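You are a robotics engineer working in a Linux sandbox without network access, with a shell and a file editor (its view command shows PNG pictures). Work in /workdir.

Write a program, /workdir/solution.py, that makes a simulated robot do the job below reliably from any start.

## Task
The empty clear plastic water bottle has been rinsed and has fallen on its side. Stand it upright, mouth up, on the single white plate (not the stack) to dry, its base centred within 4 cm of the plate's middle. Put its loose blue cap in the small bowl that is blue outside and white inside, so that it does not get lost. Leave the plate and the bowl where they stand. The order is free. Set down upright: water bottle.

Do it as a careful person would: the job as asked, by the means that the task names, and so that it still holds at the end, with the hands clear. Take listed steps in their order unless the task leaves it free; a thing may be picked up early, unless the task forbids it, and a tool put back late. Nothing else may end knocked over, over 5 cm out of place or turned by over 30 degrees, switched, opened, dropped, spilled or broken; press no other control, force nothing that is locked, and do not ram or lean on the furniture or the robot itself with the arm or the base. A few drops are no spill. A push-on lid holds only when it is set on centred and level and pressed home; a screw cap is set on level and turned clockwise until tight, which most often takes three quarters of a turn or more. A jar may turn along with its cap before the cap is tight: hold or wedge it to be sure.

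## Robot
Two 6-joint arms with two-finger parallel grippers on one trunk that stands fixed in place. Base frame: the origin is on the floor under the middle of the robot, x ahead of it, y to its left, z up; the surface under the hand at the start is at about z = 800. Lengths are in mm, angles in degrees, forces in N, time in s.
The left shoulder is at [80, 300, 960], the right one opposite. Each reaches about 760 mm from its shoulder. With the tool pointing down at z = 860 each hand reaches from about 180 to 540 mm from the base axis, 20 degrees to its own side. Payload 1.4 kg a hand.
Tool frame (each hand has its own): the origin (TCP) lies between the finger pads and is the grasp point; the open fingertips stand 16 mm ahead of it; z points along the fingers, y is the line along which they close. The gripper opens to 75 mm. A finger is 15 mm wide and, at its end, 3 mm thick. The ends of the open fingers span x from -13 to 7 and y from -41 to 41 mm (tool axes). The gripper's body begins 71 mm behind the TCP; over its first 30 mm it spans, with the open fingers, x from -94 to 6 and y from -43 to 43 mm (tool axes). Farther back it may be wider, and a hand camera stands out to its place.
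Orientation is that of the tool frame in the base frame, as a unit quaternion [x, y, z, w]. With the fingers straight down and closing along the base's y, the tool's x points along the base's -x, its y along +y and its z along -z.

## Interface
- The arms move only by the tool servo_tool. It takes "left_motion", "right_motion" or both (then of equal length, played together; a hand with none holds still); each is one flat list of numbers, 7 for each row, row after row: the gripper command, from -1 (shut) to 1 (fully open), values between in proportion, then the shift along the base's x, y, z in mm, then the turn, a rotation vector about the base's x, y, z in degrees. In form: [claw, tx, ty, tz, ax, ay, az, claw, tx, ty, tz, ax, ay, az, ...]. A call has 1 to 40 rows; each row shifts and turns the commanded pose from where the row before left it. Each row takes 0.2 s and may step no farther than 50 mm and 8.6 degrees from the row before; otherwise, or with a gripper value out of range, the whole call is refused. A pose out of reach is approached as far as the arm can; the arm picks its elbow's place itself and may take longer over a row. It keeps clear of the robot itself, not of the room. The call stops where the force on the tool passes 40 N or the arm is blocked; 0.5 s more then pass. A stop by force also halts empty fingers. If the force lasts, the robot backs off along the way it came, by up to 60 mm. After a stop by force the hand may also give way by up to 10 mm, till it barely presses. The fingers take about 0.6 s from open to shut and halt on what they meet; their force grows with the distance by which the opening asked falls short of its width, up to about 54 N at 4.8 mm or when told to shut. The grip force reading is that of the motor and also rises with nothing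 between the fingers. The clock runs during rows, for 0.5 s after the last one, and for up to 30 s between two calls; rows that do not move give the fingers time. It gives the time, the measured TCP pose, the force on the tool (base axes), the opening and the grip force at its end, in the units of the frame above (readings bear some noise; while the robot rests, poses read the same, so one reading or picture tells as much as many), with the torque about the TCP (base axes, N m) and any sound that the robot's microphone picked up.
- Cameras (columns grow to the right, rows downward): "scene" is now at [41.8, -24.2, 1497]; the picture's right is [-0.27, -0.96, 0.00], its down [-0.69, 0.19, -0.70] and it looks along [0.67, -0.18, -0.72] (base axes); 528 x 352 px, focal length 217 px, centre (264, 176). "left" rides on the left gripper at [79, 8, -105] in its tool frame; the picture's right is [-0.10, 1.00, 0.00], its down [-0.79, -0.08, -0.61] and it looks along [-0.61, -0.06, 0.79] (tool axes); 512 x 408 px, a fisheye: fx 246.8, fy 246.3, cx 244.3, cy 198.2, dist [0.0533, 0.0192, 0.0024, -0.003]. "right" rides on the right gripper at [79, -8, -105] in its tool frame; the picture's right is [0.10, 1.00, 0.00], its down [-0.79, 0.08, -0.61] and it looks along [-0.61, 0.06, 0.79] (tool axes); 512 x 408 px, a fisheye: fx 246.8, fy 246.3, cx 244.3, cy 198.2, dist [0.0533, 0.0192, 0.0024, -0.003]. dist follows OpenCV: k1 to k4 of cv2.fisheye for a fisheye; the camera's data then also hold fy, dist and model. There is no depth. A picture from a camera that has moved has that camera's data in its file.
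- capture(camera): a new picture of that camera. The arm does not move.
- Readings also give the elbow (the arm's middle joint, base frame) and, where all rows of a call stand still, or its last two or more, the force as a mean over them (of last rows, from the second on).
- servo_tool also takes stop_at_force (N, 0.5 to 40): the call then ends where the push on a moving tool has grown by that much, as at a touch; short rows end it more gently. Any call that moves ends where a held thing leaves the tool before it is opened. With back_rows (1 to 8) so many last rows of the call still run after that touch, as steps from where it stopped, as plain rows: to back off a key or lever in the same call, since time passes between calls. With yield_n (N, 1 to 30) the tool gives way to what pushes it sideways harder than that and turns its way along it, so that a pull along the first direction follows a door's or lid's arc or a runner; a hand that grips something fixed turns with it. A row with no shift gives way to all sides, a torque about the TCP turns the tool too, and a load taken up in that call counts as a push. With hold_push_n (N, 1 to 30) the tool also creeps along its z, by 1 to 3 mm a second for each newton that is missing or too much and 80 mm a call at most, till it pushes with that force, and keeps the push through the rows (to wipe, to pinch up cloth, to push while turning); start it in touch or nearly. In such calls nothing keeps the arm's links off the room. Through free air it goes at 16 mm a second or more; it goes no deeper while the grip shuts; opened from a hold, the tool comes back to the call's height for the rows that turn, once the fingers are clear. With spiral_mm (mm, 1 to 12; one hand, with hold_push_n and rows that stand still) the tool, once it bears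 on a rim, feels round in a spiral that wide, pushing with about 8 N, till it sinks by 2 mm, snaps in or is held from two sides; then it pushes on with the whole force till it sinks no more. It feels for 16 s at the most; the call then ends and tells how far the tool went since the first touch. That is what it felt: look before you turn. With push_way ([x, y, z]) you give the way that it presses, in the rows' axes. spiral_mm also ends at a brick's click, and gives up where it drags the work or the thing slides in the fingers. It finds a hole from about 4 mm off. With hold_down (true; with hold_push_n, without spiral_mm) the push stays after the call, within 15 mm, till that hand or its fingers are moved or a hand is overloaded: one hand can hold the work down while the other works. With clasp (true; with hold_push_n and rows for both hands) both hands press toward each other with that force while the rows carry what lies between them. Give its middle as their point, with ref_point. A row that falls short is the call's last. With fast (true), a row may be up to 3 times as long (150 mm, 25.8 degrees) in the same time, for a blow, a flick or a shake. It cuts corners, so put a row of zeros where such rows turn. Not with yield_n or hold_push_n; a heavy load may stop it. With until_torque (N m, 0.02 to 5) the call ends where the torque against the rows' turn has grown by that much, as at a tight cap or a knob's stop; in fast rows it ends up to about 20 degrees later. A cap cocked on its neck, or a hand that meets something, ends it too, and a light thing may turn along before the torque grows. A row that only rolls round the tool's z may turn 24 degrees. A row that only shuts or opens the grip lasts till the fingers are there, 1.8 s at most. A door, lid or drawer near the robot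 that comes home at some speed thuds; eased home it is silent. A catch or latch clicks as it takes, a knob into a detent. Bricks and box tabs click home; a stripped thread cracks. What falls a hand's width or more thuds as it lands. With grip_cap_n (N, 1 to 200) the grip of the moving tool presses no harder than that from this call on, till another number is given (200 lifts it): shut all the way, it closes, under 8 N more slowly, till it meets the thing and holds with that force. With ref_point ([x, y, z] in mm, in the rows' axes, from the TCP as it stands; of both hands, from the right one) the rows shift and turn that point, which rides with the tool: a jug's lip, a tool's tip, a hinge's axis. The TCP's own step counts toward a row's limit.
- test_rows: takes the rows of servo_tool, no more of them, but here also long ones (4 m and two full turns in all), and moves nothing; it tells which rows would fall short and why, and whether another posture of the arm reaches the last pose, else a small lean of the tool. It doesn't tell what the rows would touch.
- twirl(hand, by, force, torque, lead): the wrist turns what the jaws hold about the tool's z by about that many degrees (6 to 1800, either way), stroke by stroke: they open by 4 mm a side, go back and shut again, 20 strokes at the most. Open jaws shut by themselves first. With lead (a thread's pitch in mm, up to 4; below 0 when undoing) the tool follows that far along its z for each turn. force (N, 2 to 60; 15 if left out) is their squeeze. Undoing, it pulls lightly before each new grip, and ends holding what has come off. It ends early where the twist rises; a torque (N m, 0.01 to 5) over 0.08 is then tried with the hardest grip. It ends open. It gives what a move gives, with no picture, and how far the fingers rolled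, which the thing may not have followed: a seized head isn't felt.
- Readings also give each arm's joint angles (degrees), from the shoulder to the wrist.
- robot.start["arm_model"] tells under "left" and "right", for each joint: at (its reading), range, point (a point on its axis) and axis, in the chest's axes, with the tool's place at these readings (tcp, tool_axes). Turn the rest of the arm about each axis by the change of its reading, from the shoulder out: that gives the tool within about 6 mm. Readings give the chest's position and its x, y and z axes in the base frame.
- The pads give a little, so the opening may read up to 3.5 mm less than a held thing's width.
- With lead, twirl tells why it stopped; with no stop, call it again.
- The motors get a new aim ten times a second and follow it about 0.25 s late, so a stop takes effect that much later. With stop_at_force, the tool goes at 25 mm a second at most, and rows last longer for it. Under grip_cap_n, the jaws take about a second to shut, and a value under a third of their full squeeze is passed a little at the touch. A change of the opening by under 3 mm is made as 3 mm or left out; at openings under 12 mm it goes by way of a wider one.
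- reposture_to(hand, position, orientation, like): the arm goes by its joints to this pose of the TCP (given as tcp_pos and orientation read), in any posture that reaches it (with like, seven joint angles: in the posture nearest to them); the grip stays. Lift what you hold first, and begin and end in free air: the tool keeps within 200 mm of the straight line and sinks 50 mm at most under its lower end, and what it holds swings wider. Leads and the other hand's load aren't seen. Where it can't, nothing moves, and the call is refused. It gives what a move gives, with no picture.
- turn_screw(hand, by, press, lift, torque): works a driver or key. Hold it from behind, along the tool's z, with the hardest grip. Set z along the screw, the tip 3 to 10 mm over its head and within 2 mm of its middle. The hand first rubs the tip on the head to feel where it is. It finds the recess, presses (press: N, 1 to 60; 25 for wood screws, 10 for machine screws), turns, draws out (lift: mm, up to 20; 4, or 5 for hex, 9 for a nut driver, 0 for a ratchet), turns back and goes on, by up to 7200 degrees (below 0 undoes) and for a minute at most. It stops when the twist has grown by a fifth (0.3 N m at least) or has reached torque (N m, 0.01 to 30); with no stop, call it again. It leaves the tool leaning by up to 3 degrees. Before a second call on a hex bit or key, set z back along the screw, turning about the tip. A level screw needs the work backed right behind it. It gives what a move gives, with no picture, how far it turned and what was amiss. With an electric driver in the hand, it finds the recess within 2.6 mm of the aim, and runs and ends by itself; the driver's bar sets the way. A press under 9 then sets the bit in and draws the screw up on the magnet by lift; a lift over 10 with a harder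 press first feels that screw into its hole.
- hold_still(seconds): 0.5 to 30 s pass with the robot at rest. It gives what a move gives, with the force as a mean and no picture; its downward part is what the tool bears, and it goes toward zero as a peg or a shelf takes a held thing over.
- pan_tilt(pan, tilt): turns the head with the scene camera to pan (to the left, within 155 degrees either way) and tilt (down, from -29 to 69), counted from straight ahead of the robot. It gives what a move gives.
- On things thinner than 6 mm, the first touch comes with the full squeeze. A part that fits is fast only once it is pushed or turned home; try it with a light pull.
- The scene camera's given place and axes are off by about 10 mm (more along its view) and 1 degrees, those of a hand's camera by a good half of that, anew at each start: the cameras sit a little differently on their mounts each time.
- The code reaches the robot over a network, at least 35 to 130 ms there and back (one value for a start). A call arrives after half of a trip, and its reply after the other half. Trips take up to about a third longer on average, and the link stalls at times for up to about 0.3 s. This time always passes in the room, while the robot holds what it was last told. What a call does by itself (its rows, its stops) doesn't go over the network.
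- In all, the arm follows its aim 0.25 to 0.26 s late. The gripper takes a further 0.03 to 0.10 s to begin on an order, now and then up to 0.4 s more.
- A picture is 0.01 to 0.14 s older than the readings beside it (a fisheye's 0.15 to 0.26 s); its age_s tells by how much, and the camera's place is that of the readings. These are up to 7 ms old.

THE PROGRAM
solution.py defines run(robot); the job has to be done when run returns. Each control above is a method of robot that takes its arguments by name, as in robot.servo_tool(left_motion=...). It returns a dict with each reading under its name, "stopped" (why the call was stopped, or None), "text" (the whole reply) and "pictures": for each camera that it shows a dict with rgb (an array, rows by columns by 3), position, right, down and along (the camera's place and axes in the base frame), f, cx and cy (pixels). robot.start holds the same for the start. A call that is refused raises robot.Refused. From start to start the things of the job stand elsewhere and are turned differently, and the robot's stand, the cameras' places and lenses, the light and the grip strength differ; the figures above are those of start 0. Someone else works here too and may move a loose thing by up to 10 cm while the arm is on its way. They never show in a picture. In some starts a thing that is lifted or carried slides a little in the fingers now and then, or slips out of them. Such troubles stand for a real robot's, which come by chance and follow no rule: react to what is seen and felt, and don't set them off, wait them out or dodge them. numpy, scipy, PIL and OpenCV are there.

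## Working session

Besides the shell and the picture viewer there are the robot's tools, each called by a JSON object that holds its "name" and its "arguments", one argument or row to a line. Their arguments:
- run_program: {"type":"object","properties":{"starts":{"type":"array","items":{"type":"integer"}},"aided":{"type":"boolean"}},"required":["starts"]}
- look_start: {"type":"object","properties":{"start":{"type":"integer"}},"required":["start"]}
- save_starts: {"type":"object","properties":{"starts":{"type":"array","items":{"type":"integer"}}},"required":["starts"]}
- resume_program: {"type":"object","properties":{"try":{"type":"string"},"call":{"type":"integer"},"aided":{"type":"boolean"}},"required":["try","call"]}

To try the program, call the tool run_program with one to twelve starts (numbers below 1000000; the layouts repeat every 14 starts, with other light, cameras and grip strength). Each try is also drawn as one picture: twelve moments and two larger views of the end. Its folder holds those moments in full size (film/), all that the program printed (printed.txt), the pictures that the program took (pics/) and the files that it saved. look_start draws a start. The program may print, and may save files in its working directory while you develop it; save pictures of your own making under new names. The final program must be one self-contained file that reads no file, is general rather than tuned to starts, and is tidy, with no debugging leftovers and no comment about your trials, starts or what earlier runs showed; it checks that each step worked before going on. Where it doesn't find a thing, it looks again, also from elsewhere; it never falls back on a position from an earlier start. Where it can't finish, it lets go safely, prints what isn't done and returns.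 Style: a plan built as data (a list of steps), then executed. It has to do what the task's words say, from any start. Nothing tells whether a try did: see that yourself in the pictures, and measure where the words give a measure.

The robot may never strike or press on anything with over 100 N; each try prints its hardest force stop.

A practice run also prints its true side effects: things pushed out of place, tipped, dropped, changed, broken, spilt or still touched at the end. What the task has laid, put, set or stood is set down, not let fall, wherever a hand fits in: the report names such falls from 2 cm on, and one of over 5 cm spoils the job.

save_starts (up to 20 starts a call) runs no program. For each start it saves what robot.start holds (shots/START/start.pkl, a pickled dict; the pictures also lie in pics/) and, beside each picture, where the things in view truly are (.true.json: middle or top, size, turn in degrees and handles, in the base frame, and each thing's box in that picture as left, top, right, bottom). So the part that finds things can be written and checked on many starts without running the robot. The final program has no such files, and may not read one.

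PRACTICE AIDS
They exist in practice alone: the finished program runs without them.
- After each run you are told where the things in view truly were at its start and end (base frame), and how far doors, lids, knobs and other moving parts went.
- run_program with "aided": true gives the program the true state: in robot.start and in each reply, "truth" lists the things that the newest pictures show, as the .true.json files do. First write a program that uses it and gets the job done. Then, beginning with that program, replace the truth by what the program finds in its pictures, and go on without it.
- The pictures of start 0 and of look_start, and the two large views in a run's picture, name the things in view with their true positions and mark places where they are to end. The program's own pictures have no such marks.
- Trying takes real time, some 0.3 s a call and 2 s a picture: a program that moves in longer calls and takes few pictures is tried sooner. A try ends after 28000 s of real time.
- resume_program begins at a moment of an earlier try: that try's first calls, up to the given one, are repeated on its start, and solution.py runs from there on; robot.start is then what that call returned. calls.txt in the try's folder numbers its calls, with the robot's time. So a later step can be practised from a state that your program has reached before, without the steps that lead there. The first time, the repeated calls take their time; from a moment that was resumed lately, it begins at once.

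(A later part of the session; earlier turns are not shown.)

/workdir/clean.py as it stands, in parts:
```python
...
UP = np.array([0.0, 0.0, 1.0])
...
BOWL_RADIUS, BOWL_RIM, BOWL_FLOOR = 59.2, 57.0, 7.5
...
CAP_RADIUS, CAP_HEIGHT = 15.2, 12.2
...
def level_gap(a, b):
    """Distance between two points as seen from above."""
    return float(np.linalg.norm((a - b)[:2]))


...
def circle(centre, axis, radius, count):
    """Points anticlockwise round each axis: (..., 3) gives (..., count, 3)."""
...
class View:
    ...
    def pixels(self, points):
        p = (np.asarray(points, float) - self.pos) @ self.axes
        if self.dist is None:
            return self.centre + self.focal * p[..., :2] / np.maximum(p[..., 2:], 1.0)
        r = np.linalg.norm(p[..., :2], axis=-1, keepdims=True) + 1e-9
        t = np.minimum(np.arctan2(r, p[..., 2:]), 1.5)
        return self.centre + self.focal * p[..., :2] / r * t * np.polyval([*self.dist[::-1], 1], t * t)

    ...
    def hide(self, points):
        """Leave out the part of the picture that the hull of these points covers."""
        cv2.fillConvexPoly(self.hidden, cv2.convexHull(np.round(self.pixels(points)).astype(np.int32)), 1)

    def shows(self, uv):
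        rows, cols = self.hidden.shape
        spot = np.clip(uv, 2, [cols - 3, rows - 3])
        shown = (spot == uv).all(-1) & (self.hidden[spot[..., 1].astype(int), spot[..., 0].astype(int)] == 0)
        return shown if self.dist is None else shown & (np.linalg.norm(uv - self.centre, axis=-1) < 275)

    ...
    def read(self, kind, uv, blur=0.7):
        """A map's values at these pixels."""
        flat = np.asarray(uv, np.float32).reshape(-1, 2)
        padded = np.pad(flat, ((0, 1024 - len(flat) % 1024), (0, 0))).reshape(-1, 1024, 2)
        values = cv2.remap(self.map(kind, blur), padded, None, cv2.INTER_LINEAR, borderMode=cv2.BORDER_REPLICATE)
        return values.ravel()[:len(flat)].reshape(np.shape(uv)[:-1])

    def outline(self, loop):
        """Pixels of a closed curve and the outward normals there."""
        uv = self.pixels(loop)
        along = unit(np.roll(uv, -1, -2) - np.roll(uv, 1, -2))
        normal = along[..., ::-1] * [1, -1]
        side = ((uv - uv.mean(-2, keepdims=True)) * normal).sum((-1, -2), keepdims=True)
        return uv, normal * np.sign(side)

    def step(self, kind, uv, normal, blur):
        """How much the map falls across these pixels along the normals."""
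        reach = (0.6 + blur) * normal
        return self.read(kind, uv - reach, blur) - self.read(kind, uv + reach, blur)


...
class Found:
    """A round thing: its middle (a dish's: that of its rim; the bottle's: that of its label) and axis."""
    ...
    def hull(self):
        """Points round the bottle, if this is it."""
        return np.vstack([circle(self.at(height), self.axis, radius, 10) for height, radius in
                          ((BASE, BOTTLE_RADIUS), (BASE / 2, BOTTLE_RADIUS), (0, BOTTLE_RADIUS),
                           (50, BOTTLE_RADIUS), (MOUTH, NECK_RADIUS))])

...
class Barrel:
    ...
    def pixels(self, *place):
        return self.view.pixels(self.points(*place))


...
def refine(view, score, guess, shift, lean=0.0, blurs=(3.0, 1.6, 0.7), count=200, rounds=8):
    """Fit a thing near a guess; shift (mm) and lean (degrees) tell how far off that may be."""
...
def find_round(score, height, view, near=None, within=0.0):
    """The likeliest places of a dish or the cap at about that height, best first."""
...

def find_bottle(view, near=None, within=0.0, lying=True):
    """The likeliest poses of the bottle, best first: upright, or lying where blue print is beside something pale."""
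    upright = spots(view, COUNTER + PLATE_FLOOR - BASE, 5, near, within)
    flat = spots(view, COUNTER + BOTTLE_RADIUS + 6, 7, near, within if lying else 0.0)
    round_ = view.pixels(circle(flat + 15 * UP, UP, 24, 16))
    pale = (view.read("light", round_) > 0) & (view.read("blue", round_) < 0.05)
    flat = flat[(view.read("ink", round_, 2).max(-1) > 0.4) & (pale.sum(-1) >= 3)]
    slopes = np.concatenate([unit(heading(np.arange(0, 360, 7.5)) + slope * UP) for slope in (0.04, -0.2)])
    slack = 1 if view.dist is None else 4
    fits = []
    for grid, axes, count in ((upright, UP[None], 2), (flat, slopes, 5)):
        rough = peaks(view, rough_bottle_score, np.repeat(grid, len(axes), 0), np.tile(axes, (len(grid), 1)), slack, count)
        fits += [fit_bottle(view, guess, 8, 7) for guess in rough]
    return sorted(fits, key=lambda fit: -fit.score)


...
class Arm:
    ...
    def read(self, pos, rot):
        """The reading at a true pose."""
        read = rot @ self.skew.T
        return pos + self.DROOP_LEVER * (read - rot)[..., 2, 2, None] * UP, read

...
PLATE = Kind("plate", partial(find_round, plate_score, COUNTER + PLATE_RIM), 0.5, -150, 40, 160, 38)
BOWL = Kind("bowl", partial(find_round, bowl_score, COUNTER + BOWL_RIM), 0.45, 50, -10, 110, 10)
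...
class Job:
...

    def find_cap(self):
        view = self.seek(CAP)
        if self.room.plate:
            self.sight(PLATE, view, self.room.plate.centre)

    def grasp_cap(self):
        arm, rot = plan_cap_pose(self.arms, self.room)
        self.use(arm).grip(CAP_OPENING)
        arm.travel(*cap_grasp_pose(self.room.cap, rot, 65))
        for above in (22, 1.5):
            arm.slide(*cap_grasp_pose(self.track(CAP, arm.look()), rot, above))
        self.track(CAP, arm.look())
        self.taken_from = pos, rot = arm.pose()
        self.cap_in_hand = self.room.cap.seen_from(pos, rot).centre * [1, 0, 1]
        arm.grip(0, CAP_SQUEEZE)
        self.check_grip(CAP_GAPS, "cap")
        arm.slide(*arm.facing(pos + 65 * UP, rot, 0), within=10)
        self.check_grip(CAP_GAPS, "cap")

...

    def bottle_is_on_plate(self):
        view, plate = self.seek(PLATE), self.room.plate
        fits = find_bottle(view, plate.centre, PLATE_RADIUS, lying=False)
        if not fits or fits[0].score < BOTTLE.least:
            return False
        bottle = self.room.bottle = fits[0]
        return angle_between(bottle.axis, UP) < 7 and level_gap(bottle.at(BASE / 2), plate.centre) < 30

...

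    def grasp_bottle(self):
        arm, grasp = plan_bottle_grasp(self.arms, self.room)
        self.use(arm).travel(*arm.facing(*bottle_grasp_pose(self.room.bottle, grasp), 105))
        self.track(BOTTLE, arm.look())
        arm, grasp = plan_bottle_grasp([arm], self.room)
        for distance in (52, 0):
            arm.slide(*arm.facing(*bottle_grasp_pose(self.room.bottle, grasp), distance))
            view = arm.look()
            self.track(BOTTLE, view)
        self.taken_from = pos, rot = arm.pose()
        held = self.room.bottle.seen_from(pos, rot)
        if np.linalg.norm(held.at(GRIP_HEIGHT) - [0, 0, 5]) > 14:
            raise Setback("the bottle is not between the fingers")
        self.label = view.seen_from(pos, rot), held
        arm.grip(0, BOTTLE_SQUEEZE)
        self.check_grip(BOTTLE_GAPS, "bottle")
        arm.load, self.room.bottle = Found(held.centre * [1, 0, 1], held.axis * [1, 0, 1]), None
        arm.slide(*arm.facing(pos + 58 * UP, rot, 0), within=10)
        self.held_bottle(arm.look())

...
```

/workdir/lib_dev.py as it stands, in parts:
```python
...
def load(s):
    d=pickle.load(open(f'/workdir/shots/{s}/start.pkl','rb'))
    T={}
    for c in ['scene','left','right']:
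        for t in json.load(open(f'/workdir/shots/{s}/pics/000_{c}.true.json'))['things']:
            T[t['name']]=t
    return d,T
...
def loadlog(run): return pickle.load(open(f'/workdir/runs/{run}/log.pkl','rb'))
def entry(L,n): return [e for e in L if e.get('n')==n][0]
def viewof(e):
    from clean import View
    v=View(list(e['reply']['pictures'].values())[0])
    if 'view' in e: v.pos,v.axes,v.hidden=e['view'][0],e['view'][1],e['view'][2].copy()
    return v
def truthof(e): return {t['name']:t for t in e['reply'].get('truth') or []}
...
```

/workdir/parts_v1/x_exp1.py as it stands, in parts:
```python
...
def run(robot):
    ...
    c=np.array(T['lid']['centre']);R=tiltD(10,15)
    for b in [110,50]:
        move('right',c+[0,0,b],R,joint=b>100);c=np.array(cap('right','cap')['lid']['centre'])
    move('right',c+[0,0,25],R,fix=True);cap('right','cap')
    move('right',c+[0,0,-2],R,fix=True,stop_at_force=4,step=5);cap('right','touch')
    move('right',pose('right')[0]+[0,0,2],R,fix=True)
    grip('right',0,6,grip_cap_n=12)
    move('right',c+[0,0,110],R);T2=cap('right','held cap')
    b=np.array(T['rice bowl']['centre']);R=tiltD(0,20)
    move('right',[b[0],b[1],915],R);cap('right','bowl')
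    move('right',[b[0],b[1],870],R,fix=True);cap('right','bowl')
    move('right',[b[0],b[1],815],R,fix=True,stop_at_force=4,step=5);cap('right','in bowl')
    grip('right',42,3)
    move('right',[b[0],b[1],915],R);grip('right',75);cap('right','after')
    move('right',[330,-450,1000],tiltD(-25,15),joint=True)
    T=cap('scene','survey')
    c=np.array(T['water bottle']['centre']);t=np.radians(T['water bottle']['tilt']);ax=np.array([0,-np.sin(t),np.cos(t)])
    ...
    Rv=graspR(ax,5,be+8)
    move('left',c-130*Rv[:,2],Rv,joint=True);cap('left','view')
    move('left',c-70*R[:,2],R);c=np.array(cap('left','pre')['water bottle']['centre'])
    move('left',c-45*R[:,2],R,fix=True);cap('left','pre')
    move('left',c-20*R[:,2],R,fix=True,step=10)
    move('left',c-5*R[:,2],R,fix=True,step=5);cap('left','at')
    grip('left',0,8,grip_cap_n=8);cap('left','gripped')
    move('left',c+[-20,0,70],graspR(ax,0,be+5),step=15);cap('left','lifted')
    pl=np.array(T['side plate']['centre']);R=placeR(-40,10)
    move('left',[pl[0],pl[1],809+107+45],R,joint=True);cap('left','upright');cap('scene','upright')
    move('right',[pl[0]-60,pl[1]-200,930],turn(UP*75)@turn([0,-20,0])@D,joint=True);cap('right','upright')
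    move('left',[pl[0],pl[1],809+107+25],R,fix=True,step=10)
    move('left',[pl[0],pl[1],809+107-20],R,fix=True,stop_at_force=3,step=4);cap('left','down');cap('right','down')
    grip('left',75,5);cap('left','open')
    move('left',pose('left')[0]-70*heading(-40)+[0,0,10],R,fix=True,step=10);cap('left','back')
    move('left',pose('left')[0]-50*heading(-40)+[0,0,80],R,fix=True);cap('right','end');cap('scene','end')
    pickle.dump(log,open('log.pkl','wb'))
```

View /tmp/m.png

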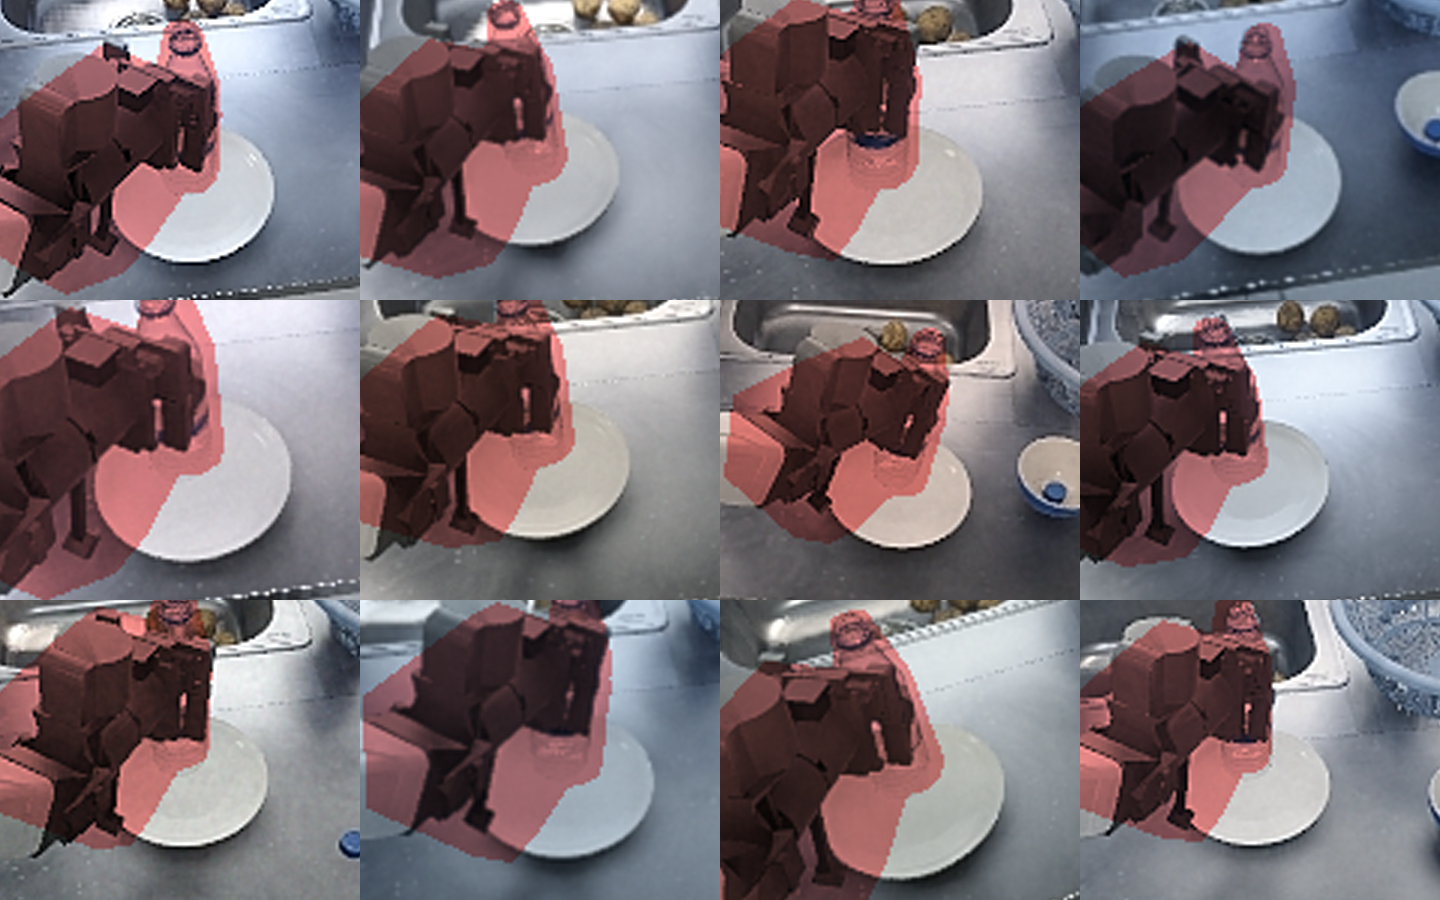

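```bash
cd /workdir && cat > /tmp/q.py <<'EOF'
import sys,glob,time;sys.path.insert(0,'/workdir')
from lib_dev import *
from clean import *
np.set_printoptions(precision=1,suppress=True,linewidth=200)
for run in sorted(glob.glob('runs/009*')):
    L=loadlog(run[5:]);looks=[e for e in L if 'view' in e];out=[]
    for i,e in enumerate(looks[:-1]):
        if e['tag'].startswith(('find_bottle','grasp_bottle','bottle_is')) and not e['load'] and 'side plate' in truthof(e) and len(out)<5:
            v=viewof(e);P=np.array(truthof(e)['side plate']['centre'])+9*UP;b=looks[i+1]['room']['bottle']
            if b and not e['tag'].startswith('bottle_is'): v.hide(Found(**b).hull())
            fs=PLATE.find(v,P,150);out.append(f"{e['tag'][:6]} "+(f'{fs[0].score:.2f} {fs[0].centre-P}' if fs else 'none'))
    print(run[9:],' | '.join(out))
for run in sorted(glob.glob('runs/009*')):
    L=loadlog(run[5:]);out=[]
    for e in L:
        if 'view' in e and e['tag']=='grasp_cap' and len(out)<4:
            v=viewof(e);T=np.array(truthof(e)['lid']['centre']);g=Found(e['room']['cap']['centre'])
            a=refine(v,cap_score,g,[7,7,2.5],1,(2.5,1.3));b=refine(v,cap_score,Found(g.centre+[0,45,0]),[7,7,2.5],1,(2.5,1.3));c=refine(v,cap_score,Found(g.centre+[0,-55,0]),[7,7,2.5],1,(2.5,1.3))
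            out.append(f'{a.score:.2f} {a.centre-T} ({b.score:.2f} {c.score:.2f})')
    print(run[9:],' | '.join(out))
EOF
python3 /tmp/q.py
```

```text
start14 bottle 0.73 [-2.  -0.7 -1.2] | find_b 0.95 [-0.6  5.6  2. ] | grasp_ 0.51 [ 2.6  2.6 -3.7] | grasp_ 0.20 [-126.5   15.3   -4.4] | grasp_ 0.09 [-125.5   19.4  -11.3]
start15 bottle 0.69 [-6.7 -7.6  2.2] | find_b 0.84 [ 2.6 -5.2  0.5] | grasp_ 0.66 [ -4.4 -10.7   7.9] | grasp_ 0.25 [148.1  24.   -1.7] | grasp_ 0.31 [154.2  15.3  19.2]
start16 bottle 0.71 [ 0.4 -2.1  3.3] | find_b 0.81 [-0.1  1.   1.6] | grasp_ 0.49 [-4.7 -2.7 -6.9] | grasp_ 0.28 [143.2  53.8   1.8] | grasp_ 0.31 [120.5 133.6  13.8]
start17 bottle 0.85 [ 0.3 -3.5  1.4] | find_b 0.98 [0.9 4.3 4.1] | grasp_ 0.49 [ 11.7 -11.2 -11.6] | grasp_ 0.47 [-138.7   11.     1.6] | grasp_ 0.47 [-140.7   12.4   -4.4]
start18 bottle 0.68 [-0.3 -2.4  1.5] | find_b 0.90 [-1.3  2.1 -0.4] | grasp_ 0.70 [ 1.2 -1.5 -2.6] | grasp_ 0.38 [  7.   -8.4 -14.4] | grasp_ 0.36 [-142.3  -31.2   13.7]
start19 bottle 0.66 [ 2.8 -4.4  3.8] | find_b 0.84 [2.4 3.7 0.8] | grasp_ 0.39 [ 4.1 -2.   0.1] | grasp_ 0.14 [ 62.  127.6  -3.5] | grasp_ 0.19 [23.2 70.8 -2.3]
start20 bottle 0.74 [-5.5 -7.4  3.4] | find_b 0.95 [3.  1.  2.8] | grasp_ 0.48 [ 4.2 -9.9 -4.4] | grasp_ 0.09 [ 62.5 145.8 -12.7] | grasp_ 0.18 [ 24.6 122.5  -3.1]
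start21 bottle 0.64 [-5.1  9.7  4.3] | find_b 0.81 [-3.3  4.4  2.7] | grasp_ 0.73 [ 1.8  6.3 -0.7] | grasp_ 0.33 [162.2  40.6  16. ] | grasp_ 0.31 [117.8  48.4   9.6]
start22 bottle 0.61 [1.3 4.1 3.3] | find_b 0.72 [-1.7  5.2  1.6] | grasp_ 0.46 [ 0.9  5.2 -0.1] | grasp_ 0.26 [151.5  70.6  -0.9] | grasp_ 0.27 [125.   86.8   2.4]
start25 bottle 0.67 [ -4.5 -12.3   0.6] | find_b 0.85 [ 0.2 -3.9  2.1] | grasp_ 0.39 [ 1.9 -9.2 -5.7] | grasp_ 0.09 [ 50.4 145.4 -14.7] | grasp_ 0.08 [-45.2 146.3   4.9]
start26 bottle 0.70 [ 3.3 -9.1 -2.1] | find_b 0.81 [-0.  -0.4  3.2] | grasp_ 0.42 [168.2   4.3   5.1] | grasp_ 0.29 [137.1  39.   -2.3] | grasp_ 0.33 [127.3  39.3  16.6]
start27 bottle 0.62 [2. 6. 6.] | find_b 0.88 [3.6 5.2 0.6] | grasp_ 0.49 [-2.2 11.6  0.2] | grasp_ 0.32 [100.5 134.5   8.5] | grasp_ 0.08 [-86.7 122.2  -7.6]
start14 0.71 [ 5.  -5.2 -2.1] (0.08 0.66) | 0.69 [ 5.  -6.  -2.9] (0.08 0.24) | 0.62 [ 5.6 -6.8 -4. ] (0.12 0.61)
start15 0.75 [ 2.7 -1.  -3. ] (0.04 0.02) | 0.69 [ 1.9 -0.5 -1.6] (0.07 0.10) | 0.62 [ 1.3  1.9 -0.9] (0.10 0.10)
start16 0.65 [ 4.3  0.6 -6.1] (0.03 0.01) | 0.55 [ 3.5  0.4 -4.8] (0.05 0.05) | 0.45 [ 3.2  0.5 -4. ] (0.05 0.05)
start17 0.60 [ 3.8  4.3 -1.6] (0.14 0.27) | 0.60 [2.4 4.1 0.5] (0.11 0.26) | 0.57 [0.9 4.2 1.8] (0.05 0.29)
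start18 0.71 [ 0.3  1.8 -2.1] (0.04 -0.02) | 0.69 [ 0.5  0.7 -2.4] (0.05 -0.02) | 0.62 [ 0.6  1.3 -1. ] (0.04 0.04)
start19 0.69 [ 2.7 -0.2 -3. ] (0.02 0.29) | 0.51 [ 3.3  0.6 -2.6] (0.04 0.30) | 0.47 [ 2.4 -0.1 -1.6] (0.05 0.33)
start20 0.35 [ 1.2  0.2 -1.7] (0.09 0.28) | 0.75 [ 0.7 -0.8 -2.1] (0.10 0.31) | 0.69 [ 1.5  2.4 -2. ] (0.03 0.29) | 0.58 [ 1.6  2.9 -1.2] (0.04 0.30)
start21 0.70 [ 3.7  3.2 -1.5] (0.05 0.28) | 0.64 [ 1.1  4.4 -0.5] (0.07 0.29) | 0.55 [0.6 7.8 0.3] (0.10 0.30)
start22 0.70 [ 3.4 -1.4 -1.5] (0.02 0.30) | 0.56 [ 3.2 -2.8 -0.3] (0.04 0.28) | 0.42 [ 2.9 -2.9 -0.1] (0.05 0.28) | 0.69 [ 4.3 -2.9 -1.8] (0.02 0.29)
start25 0.79 [ 1.1  3.  -1.2] (0.13 0.29) | 0.74 [ 2.2  1.2 -1.7] (0.05 0.29) | 0.66 [ 2.7  1.4 -1.2] (0.07 0.28)
start26 0.76 [ 4.   2.5 -4.5] (0.05 0.36) | 0.69 [ 3.1  1.7 -3.3] (0.06 0.35) | 0.61 [ 3.4  2.  -2.7] (0.07 0.34)
start27 0.74 [ 2.9  3.5 -1.9] (0.02 0.30) | 0.71 [ 2.   4.7 -1.4] (0.04 0.29) | 0.61 [ 2.1  5.7 -1.5] (0.05 0.30)
```

```bash
cd /workdir && cat > /tmp/c.py <<'EOF'
import sys,glob,time;sys.path.insert(0,'/workdir')
from lib_dev import *
import clean
from clean import *
np.set_printoptions(precision=1,suppress=True,linewidth=200)
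def new_score(view, centre, axis, blur):
    loop = circle(centre, axis, CAP_RADIUS, 32)
    near = ((loop - centre[..., None, :]) * (view.pos - loop)).sum(-1, keepdims=True) > 0
    top = axis * np.sign(((view.pos - centre) * axis).sum(-1, keepdims=True)) * CAP_HEIGHT / 2
    uv = view.pixels(loop + np.where(near, -1, 1) * top[..., None, :])
    normal = view.outline(loop)[1]
    blue, dark = view.step("tint", uv, normal, blur), -view.step("light", uv, normal, blur)
    edge = np.tanh(blue / 0.4 + np.maximum(dark, 0))
    core = np.tanh(view.read("blue", view.pixels(circle(centre, axis, 10, 8)), blur).mean(-1) / 0.3)
    shown = view.shows(uv)
    return (0.15 + 0.85 * (edge * shown).sum(-1) / np.maximum(shown.sum(-1), 20)) * np.maximum(core, 0)
for run in sorted(glob.glob('runs/009*')):
    L=loadlog(run[5:]);out=[]
    for e in L[1:]:
        if e['name']!='capture': continue
        T=np.array(truthof(e).get('lid',{'centre':[0,0,0]})['centre']);B=np.array(truthof(e).get('rice bowl',{'centre':[0,0,0]})['centre'])+28*UP
        if len(out)>5 and not e['tag'].startswith('cap_is'): continue
        v=viewof(e)
        if e['tag'].startswith('cap_is'):
            a=refine(v,new_score,Found(B-43*UP),[10,10,3],8);out.append(f'in {a.score:.2f}');continue
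        if 'survey' in e['tag']: B=BOWL.find(v)[0].centre
        v.hide(np.vstack([circle(B,UP,BOWL_RADIUS+2,16),circle(B-30*UP,UP,48,16),circle(B-57*UP,UP,28,16)]))
        if e['tag']=='grasp_cap':
            g=Found(e['room']['cap']['centre'])
            a=refine(v,new_score,g,[7,7,2.5],1,(2.5,1.3));c=refine(v,new_score,Found(g.centre+[0,-55,0]),[7,7,2.5],1,(2.5,1.3))
            out.append(f'{a.score:.2f} {a.centre-T} ({c.score:.2f})')
        elif e['tag'].startswith('find_cap') or 'survey' in e['tag']:
            fs=find_round(new_score,806,v,*(() if 'survey' in e['tag'] else (T,150)));out.append(f'{fs[0].score:.2f} {fs[0].centre-T} ({max([f.score for f in fs if level_gap(f.centre,fs[0].centre)>20],default=0):.2f})')
    print(run[9:],' | '.join(out))
EOF
python3 /tmp/c.py
```

```text
start14 0.81 [-13.9  -9.2   0.5] (0.68) | in 0.00 | 0.73 [ 1.3 -0.9 -4.2] (0.15) | 0.70 [ 5.2 -5.4 -2.5] (0.23) | 0.67 [ 5.  -6.1 -3. ] (0.16) | 0.61 [ 5.7 -7.3 -4.6] (0.60) | in 0.85
start15 0.81 [11.1  7.9  0.1] (0.47) | in 0.00 | 0.73 [ 1.6 -0.9 -1.9] (0.20) | 0.81 [ 1.9 -1.3 -2.2] (0.01) | 0.75 [ 1.6 -0.8 -1.3] (0.03) | 0.70 [ 0.9  1.8 -0.8] (0.07) | in 0.66
start16 0.85 [-5.6 15.4 -0.7] (0.66) | in 0.00 | 0.77 [ 2.9  2.4 -5.6] (0.26) | 0.76 [ 3.2  0.4 -5.6] (0.00) | 0.71 [ 2.5  0.2 -4.4] (0.00) | 0.67 [ 2.5  0.4 -3.9] (0.02) | in 0.75
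start17 0.82 [ 8.9 -0.4 -1.2] (0.68) | in 0.00 | 0.80 [ 2.3  3.4 -4.3] (0.24) | 0.73 [ 2.9  3.9 -0.9] (0.31) | 0.68 [2.4 4.3 0.8] (0.30) | 0.64 [1.5 4.9 1.6] (0.28) | in 0.89
start18 0.82 [  9.4 -14.3  -0.7] (0.62) | in 0.00 | 0.68 [ 1.3  1.3 -0.9] (0.17) | 0.74 [-0.1  1.5 -1.8] (0.00) | 0.74 [ 0.1  0.4 -2.1] (0.00) | 0.69 [ 0.4  1.2 -0.9] (0.00) | in 0.84
start19 0.81 [ 19.4 -10.2   0.3] (0.65) | in 0.00 | 0.73 [ 2.4 -2.3 -2.5] (0.18) | 0.79 [ 2.  -0.4 -2.8] (0.26) | 0.68 [ 1.  -0.1 -1.4] (0.28) | 0.63 [ 1.7 -0.4 -1.6] (0.29) | in 0.85
start20 0.78 [-3.5  9.   0.2] (0.63) | in 0.00 | 0.72 [-0.4  1.5 -2.5] (0.30) | 0.55 [ 2.   0.8 -0.1] (0.30) | 0.76 [-8.9  9.6  0.1] (0.62) | in 0.00 | in 0.86
start21 0.82 [ 2.8  8.6 -1. ] (0.53) | in 0.00 | 0.72 [ 5.9  2.5 -3.6] (0.19) | 0.73 [ 3.   2.7 -1.2] (0.21) | 0.69 [ 0.6  4.3 -0.5] (0.24) | 0.63 [-0.1  7.5  0.6] (0.24) | in 0.87
start22 0.88 [11.6 -1.1 -0. ] (0.72) | in 0.00 | 0.80 [ 1.4 -2.  -1.6] (0.24) | 0.80 [ 2.5 -1.6 -0.9] (0.34) | 0.72 [ 2.  -2.9  0.1] (0.27) | 0.64 [ 1.7 -3.2  0.5] (0.27) | in 0.00 | in 0.00
start25 0.85 [ -0.5 -17.9  -0.2] (0.67) | in 0.00 | 0.80 [ 1.5  3.  -1.1] (0.23) | 0.84 [ 0.6  2.9 -1.2] (0.34) | 0.81 [ 0.9  0.9 -1.2] (0.30) | 0.76 [ 2.2  1.5 -1.3] (0.30) | in 0.79
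start26 0.82 [-15.2 -11.3  -0.2] (0.70) | in 0.00 | 0.78 [ 3.5  3.1 -4.5] (0.27) | 0.79 [ 3.6  2.6 -4.3] (0.36) | 0.77 [ 1.9  1.3 -2.9] (0.34) | 0.73 [ 2.5  1.7 -2.7] (0.33) | in 0.80
start27 0.83 [-2.  14.9 -0.2] (0.65) | in 0.00 | 0.74 [ 2.6  4.  -1.8] (0.22) | 0.79 [ 1.9  3.  -1.3] (0.00) | 0.77 [ 1.3  4.6 -1.2] (0.30) | 0.72 [ 1.6  5.6 -1.5] (0.31) | in 0.76
```

```bash
cd /workdir && sed -i 's#blur).mean(-1) / 0.3)#blur).mean(-1) / 0.42)#; s#np.maximum(dark, 0))#0.8 * np.maximum(dark, 0))#' /tmp/c.py && python3 /tmp/c.py | sed 's/\[[^]]*\]//g'; cat > /tmp/c2.py <<'EOF'
exec(open('/tmp/c.py').read().split('for run in')[0])
for run in sorted(glob.glob('runs/00[89]*')):
    L=loadlog(run[5:]);e=entry(L,4);v=viewof(e);B=BOWL.find(v)[0].centre
    v.hide(np.vstack([circle(B,UP,BOWL_RADIUS+2,16),circle(B-30*UP,UP,48,16),circle(B-57*UP,UP,28,16)]))
    print(run,[(round(f.score,2),f.centre[:2].round()) for f in find_round(new_score,806,v)],B)
EOF
python3 /tmp/c2.py
```

```text
start14 0.75  (0.59) | in 0.00 | 0.64  (0.12) | 0.67  (0.66) | 0.64  (0.13) | 0.57  (0.57) | in 0.78
start15 0.72  (0.37) | in 0.00 | 0.67  (0.16) | 0.73  (0.01) | 0.68  (0.02) | 0.62  (0.03) | in 0.57
start16 0.78  (0.57) | in 0.00 | 0.68  (0.24) | 0.65  (0.00) | 0.59  (0.00) | 0.55  (0.00) | in 0.65
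start17 0.77  (0.58) | in 0.00 | 0.74  (0.20) | 0.65  (0.27) | 0.61  (0.26) | 0.57  (0.26) | in 0.83
start18 0.75  (0.54) | in 0.00 | 0.62  (0.13) | 0.67  (0.00) | 0.67  (0.00) | 0.61  (0.00) | in 0.78
start19 0.73  (0.56) | in 0.00 | 0.67  (0.14) | 0.68  (0.22) | 0.56  (0.25) | 0.51  (0.25) | in 0.77
start20 0.73  (0.52) | in 0.00 | 0.67  (0.27) | 0.42  (0.26) | 0.71  (0.52) | in 0.00 | in 0.79
start21 0.74  (0.43) | in 0.00 | 0.68  (0.15) | 0.64  (0.21) | 0.58  (0.22) | 0.51  (0.23) | in 0.84
start22 0.80  (0.63) | in 0.00 | 0.72  (0.20) | 0.69  (0.31) | 0.60  (0.29) | 0.51  (0.24) | in 0.00 | in 0.00
start25 0.75  (0.58) | in 0.00 | 0.74  (0.19) | 0.75  (0.30) | 0.72  (0.33) | 0.66  (0.26) | in 0.69
start26 0.76  (0.61) | in 0.00 | 0.69  (0.25) | 0.71  (0.34) | 0.67  (0.32) | 0.62  (0.31) | in 0.72
start27 0.74  (0.56) | in 0.00 | 0.67  (0.18) | 0.71  (0.00) | 0.70  (0.27) | 0.63  (0.28) | in 0.66
runs/008_start0 [(0.72, array([ 428., -212.])), (0.6, array([517., 165.])), (0.25, array([ 716., -297.])), (0.22, array([ 690., -441.]))] [ 435.6 -315.7  857. ]
runs/008_start1 [(0.75, array([ 449., -194.])), (0.34, array([569., 149.])), (0.33, array([545., 149.])), (0.19, array([ 691., -385.]))] [ 479.  -363.9  855.8]
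runs/008_start2 [(0.75, array([ 489., -260.])), (0.56, array([606., 140.])), (0.55, array([615., 141.])), (0.54, array([596., 137.]))] [ 515.4 -436.5  858.8]
runs/008_start4 [(0.72, array([ 454., -153.])), (0.63, array([562., 239.])), (0.63, array([555., 237.])), (0.61, array([547., 234.]))] [ 511.6 -337.9  857.1]
runs/008_start5 [(0.69, array([ 439., -135.])), (0.51, array([557., 271.])), (0.49, array([551., 268.])), (0.2, array([ 685., -349.]))] [ 482.4 -246.9  857.2]
runs/008_start6 [(0.75, array([ 434., -190.])), (0.74, array([ 439., -192.])), (0.55, array([531., 194.])), (0.54, array([525., 193.]))] [ 535.3 -257.5  858.3]
runs/009_start14 [(0.75, array([ 436., -209.])), (0.59, array([535., 176.])), (0.58, array([527., 174.])), (0.23, array([ 715., -354.]))] [ 441.3 -315.4  857.8]
runs/009_start15 [(0.72, array([ 462., -192.])), (0.37, array([564., 155.])), (0.36, array([588., 155.])), (0.2, array([ 711., -393.]))] [ 491.1 -363.8  857.1]
runs/009_start16 [(0.78, array([ 494., -234.])), (0.57, array([600., 159.])), (0.57, array([608., 161.])), (0.56, array([593., 158.]))] [ 525.2 -408.3  855.8]
runs/009_start17 [(0.77, array([ 409., -200.])), (0.58, array([502., 190.])), (0.22, array([ 468., -271.])), (0.2, array([ 716., -304.]))] [ 478.6 -291.9  864.7]
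runs/009_start18 [(0.75, array([ 459., -164.])), (0.54, array([555., 231.])), (0.53, array([548., 228.])), (0.2, array([ 715., -386.]))] [ 519.8 -351.9  858.9]
runs/009_start19 [(0.73, array([ 470., -160.])), (0.56, array([595., 260.])), (0.55, array([586., 256.])), (0.2, array([ 474., -287.]))] [ 510.4 -274.2  864. ]
runs/009_start20 [(0.73, array([ 446., -191.])), (0.52, array([557., 188.])), (0.51, array([566., 190.])), (0.51, array([550., 185.]))] [ 541.4 -261.4  857.6]
runs/009_start21 [(0.74, array([ 453., -191.])), (0.43, array([562., 176.])), (0.42, array([586., 176.])), (0.39, array([596., 178.]))] [ 496.8 -316.5  860.9]
runs/009_start22 [(0.8, array([ 461., -251.])), (0.63, array([566., 128.])), (0.63, array([560., 127.])), (0.62, array([553., 125.]))] [ 517.4 -386.   856.9]
runs/009_start25 [(0.75, array([ 450., -218.])), (0.58, array([561., 163.])), (0.56, array([554., 161.])), (0.22, array([ 715., -484.]))] [ 511.4 -347.9  858.4]
runs/009_start26 [(0.76, array([ 434., -211.])), (0.61, array([525., 145.])), (0.2, array([ 493., -299.])), (0.2, array([ 701., -368.]))] [ 519.9 -315.5  858.2]
runs/009_start27 [(0.74, array([ 448., -185.])), (0.56, array([561., 188.])), (0.55, array([555., 187.])), (0.23, array([ 489., -297.]))] [ 504.5 -321.4  856.8]
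```

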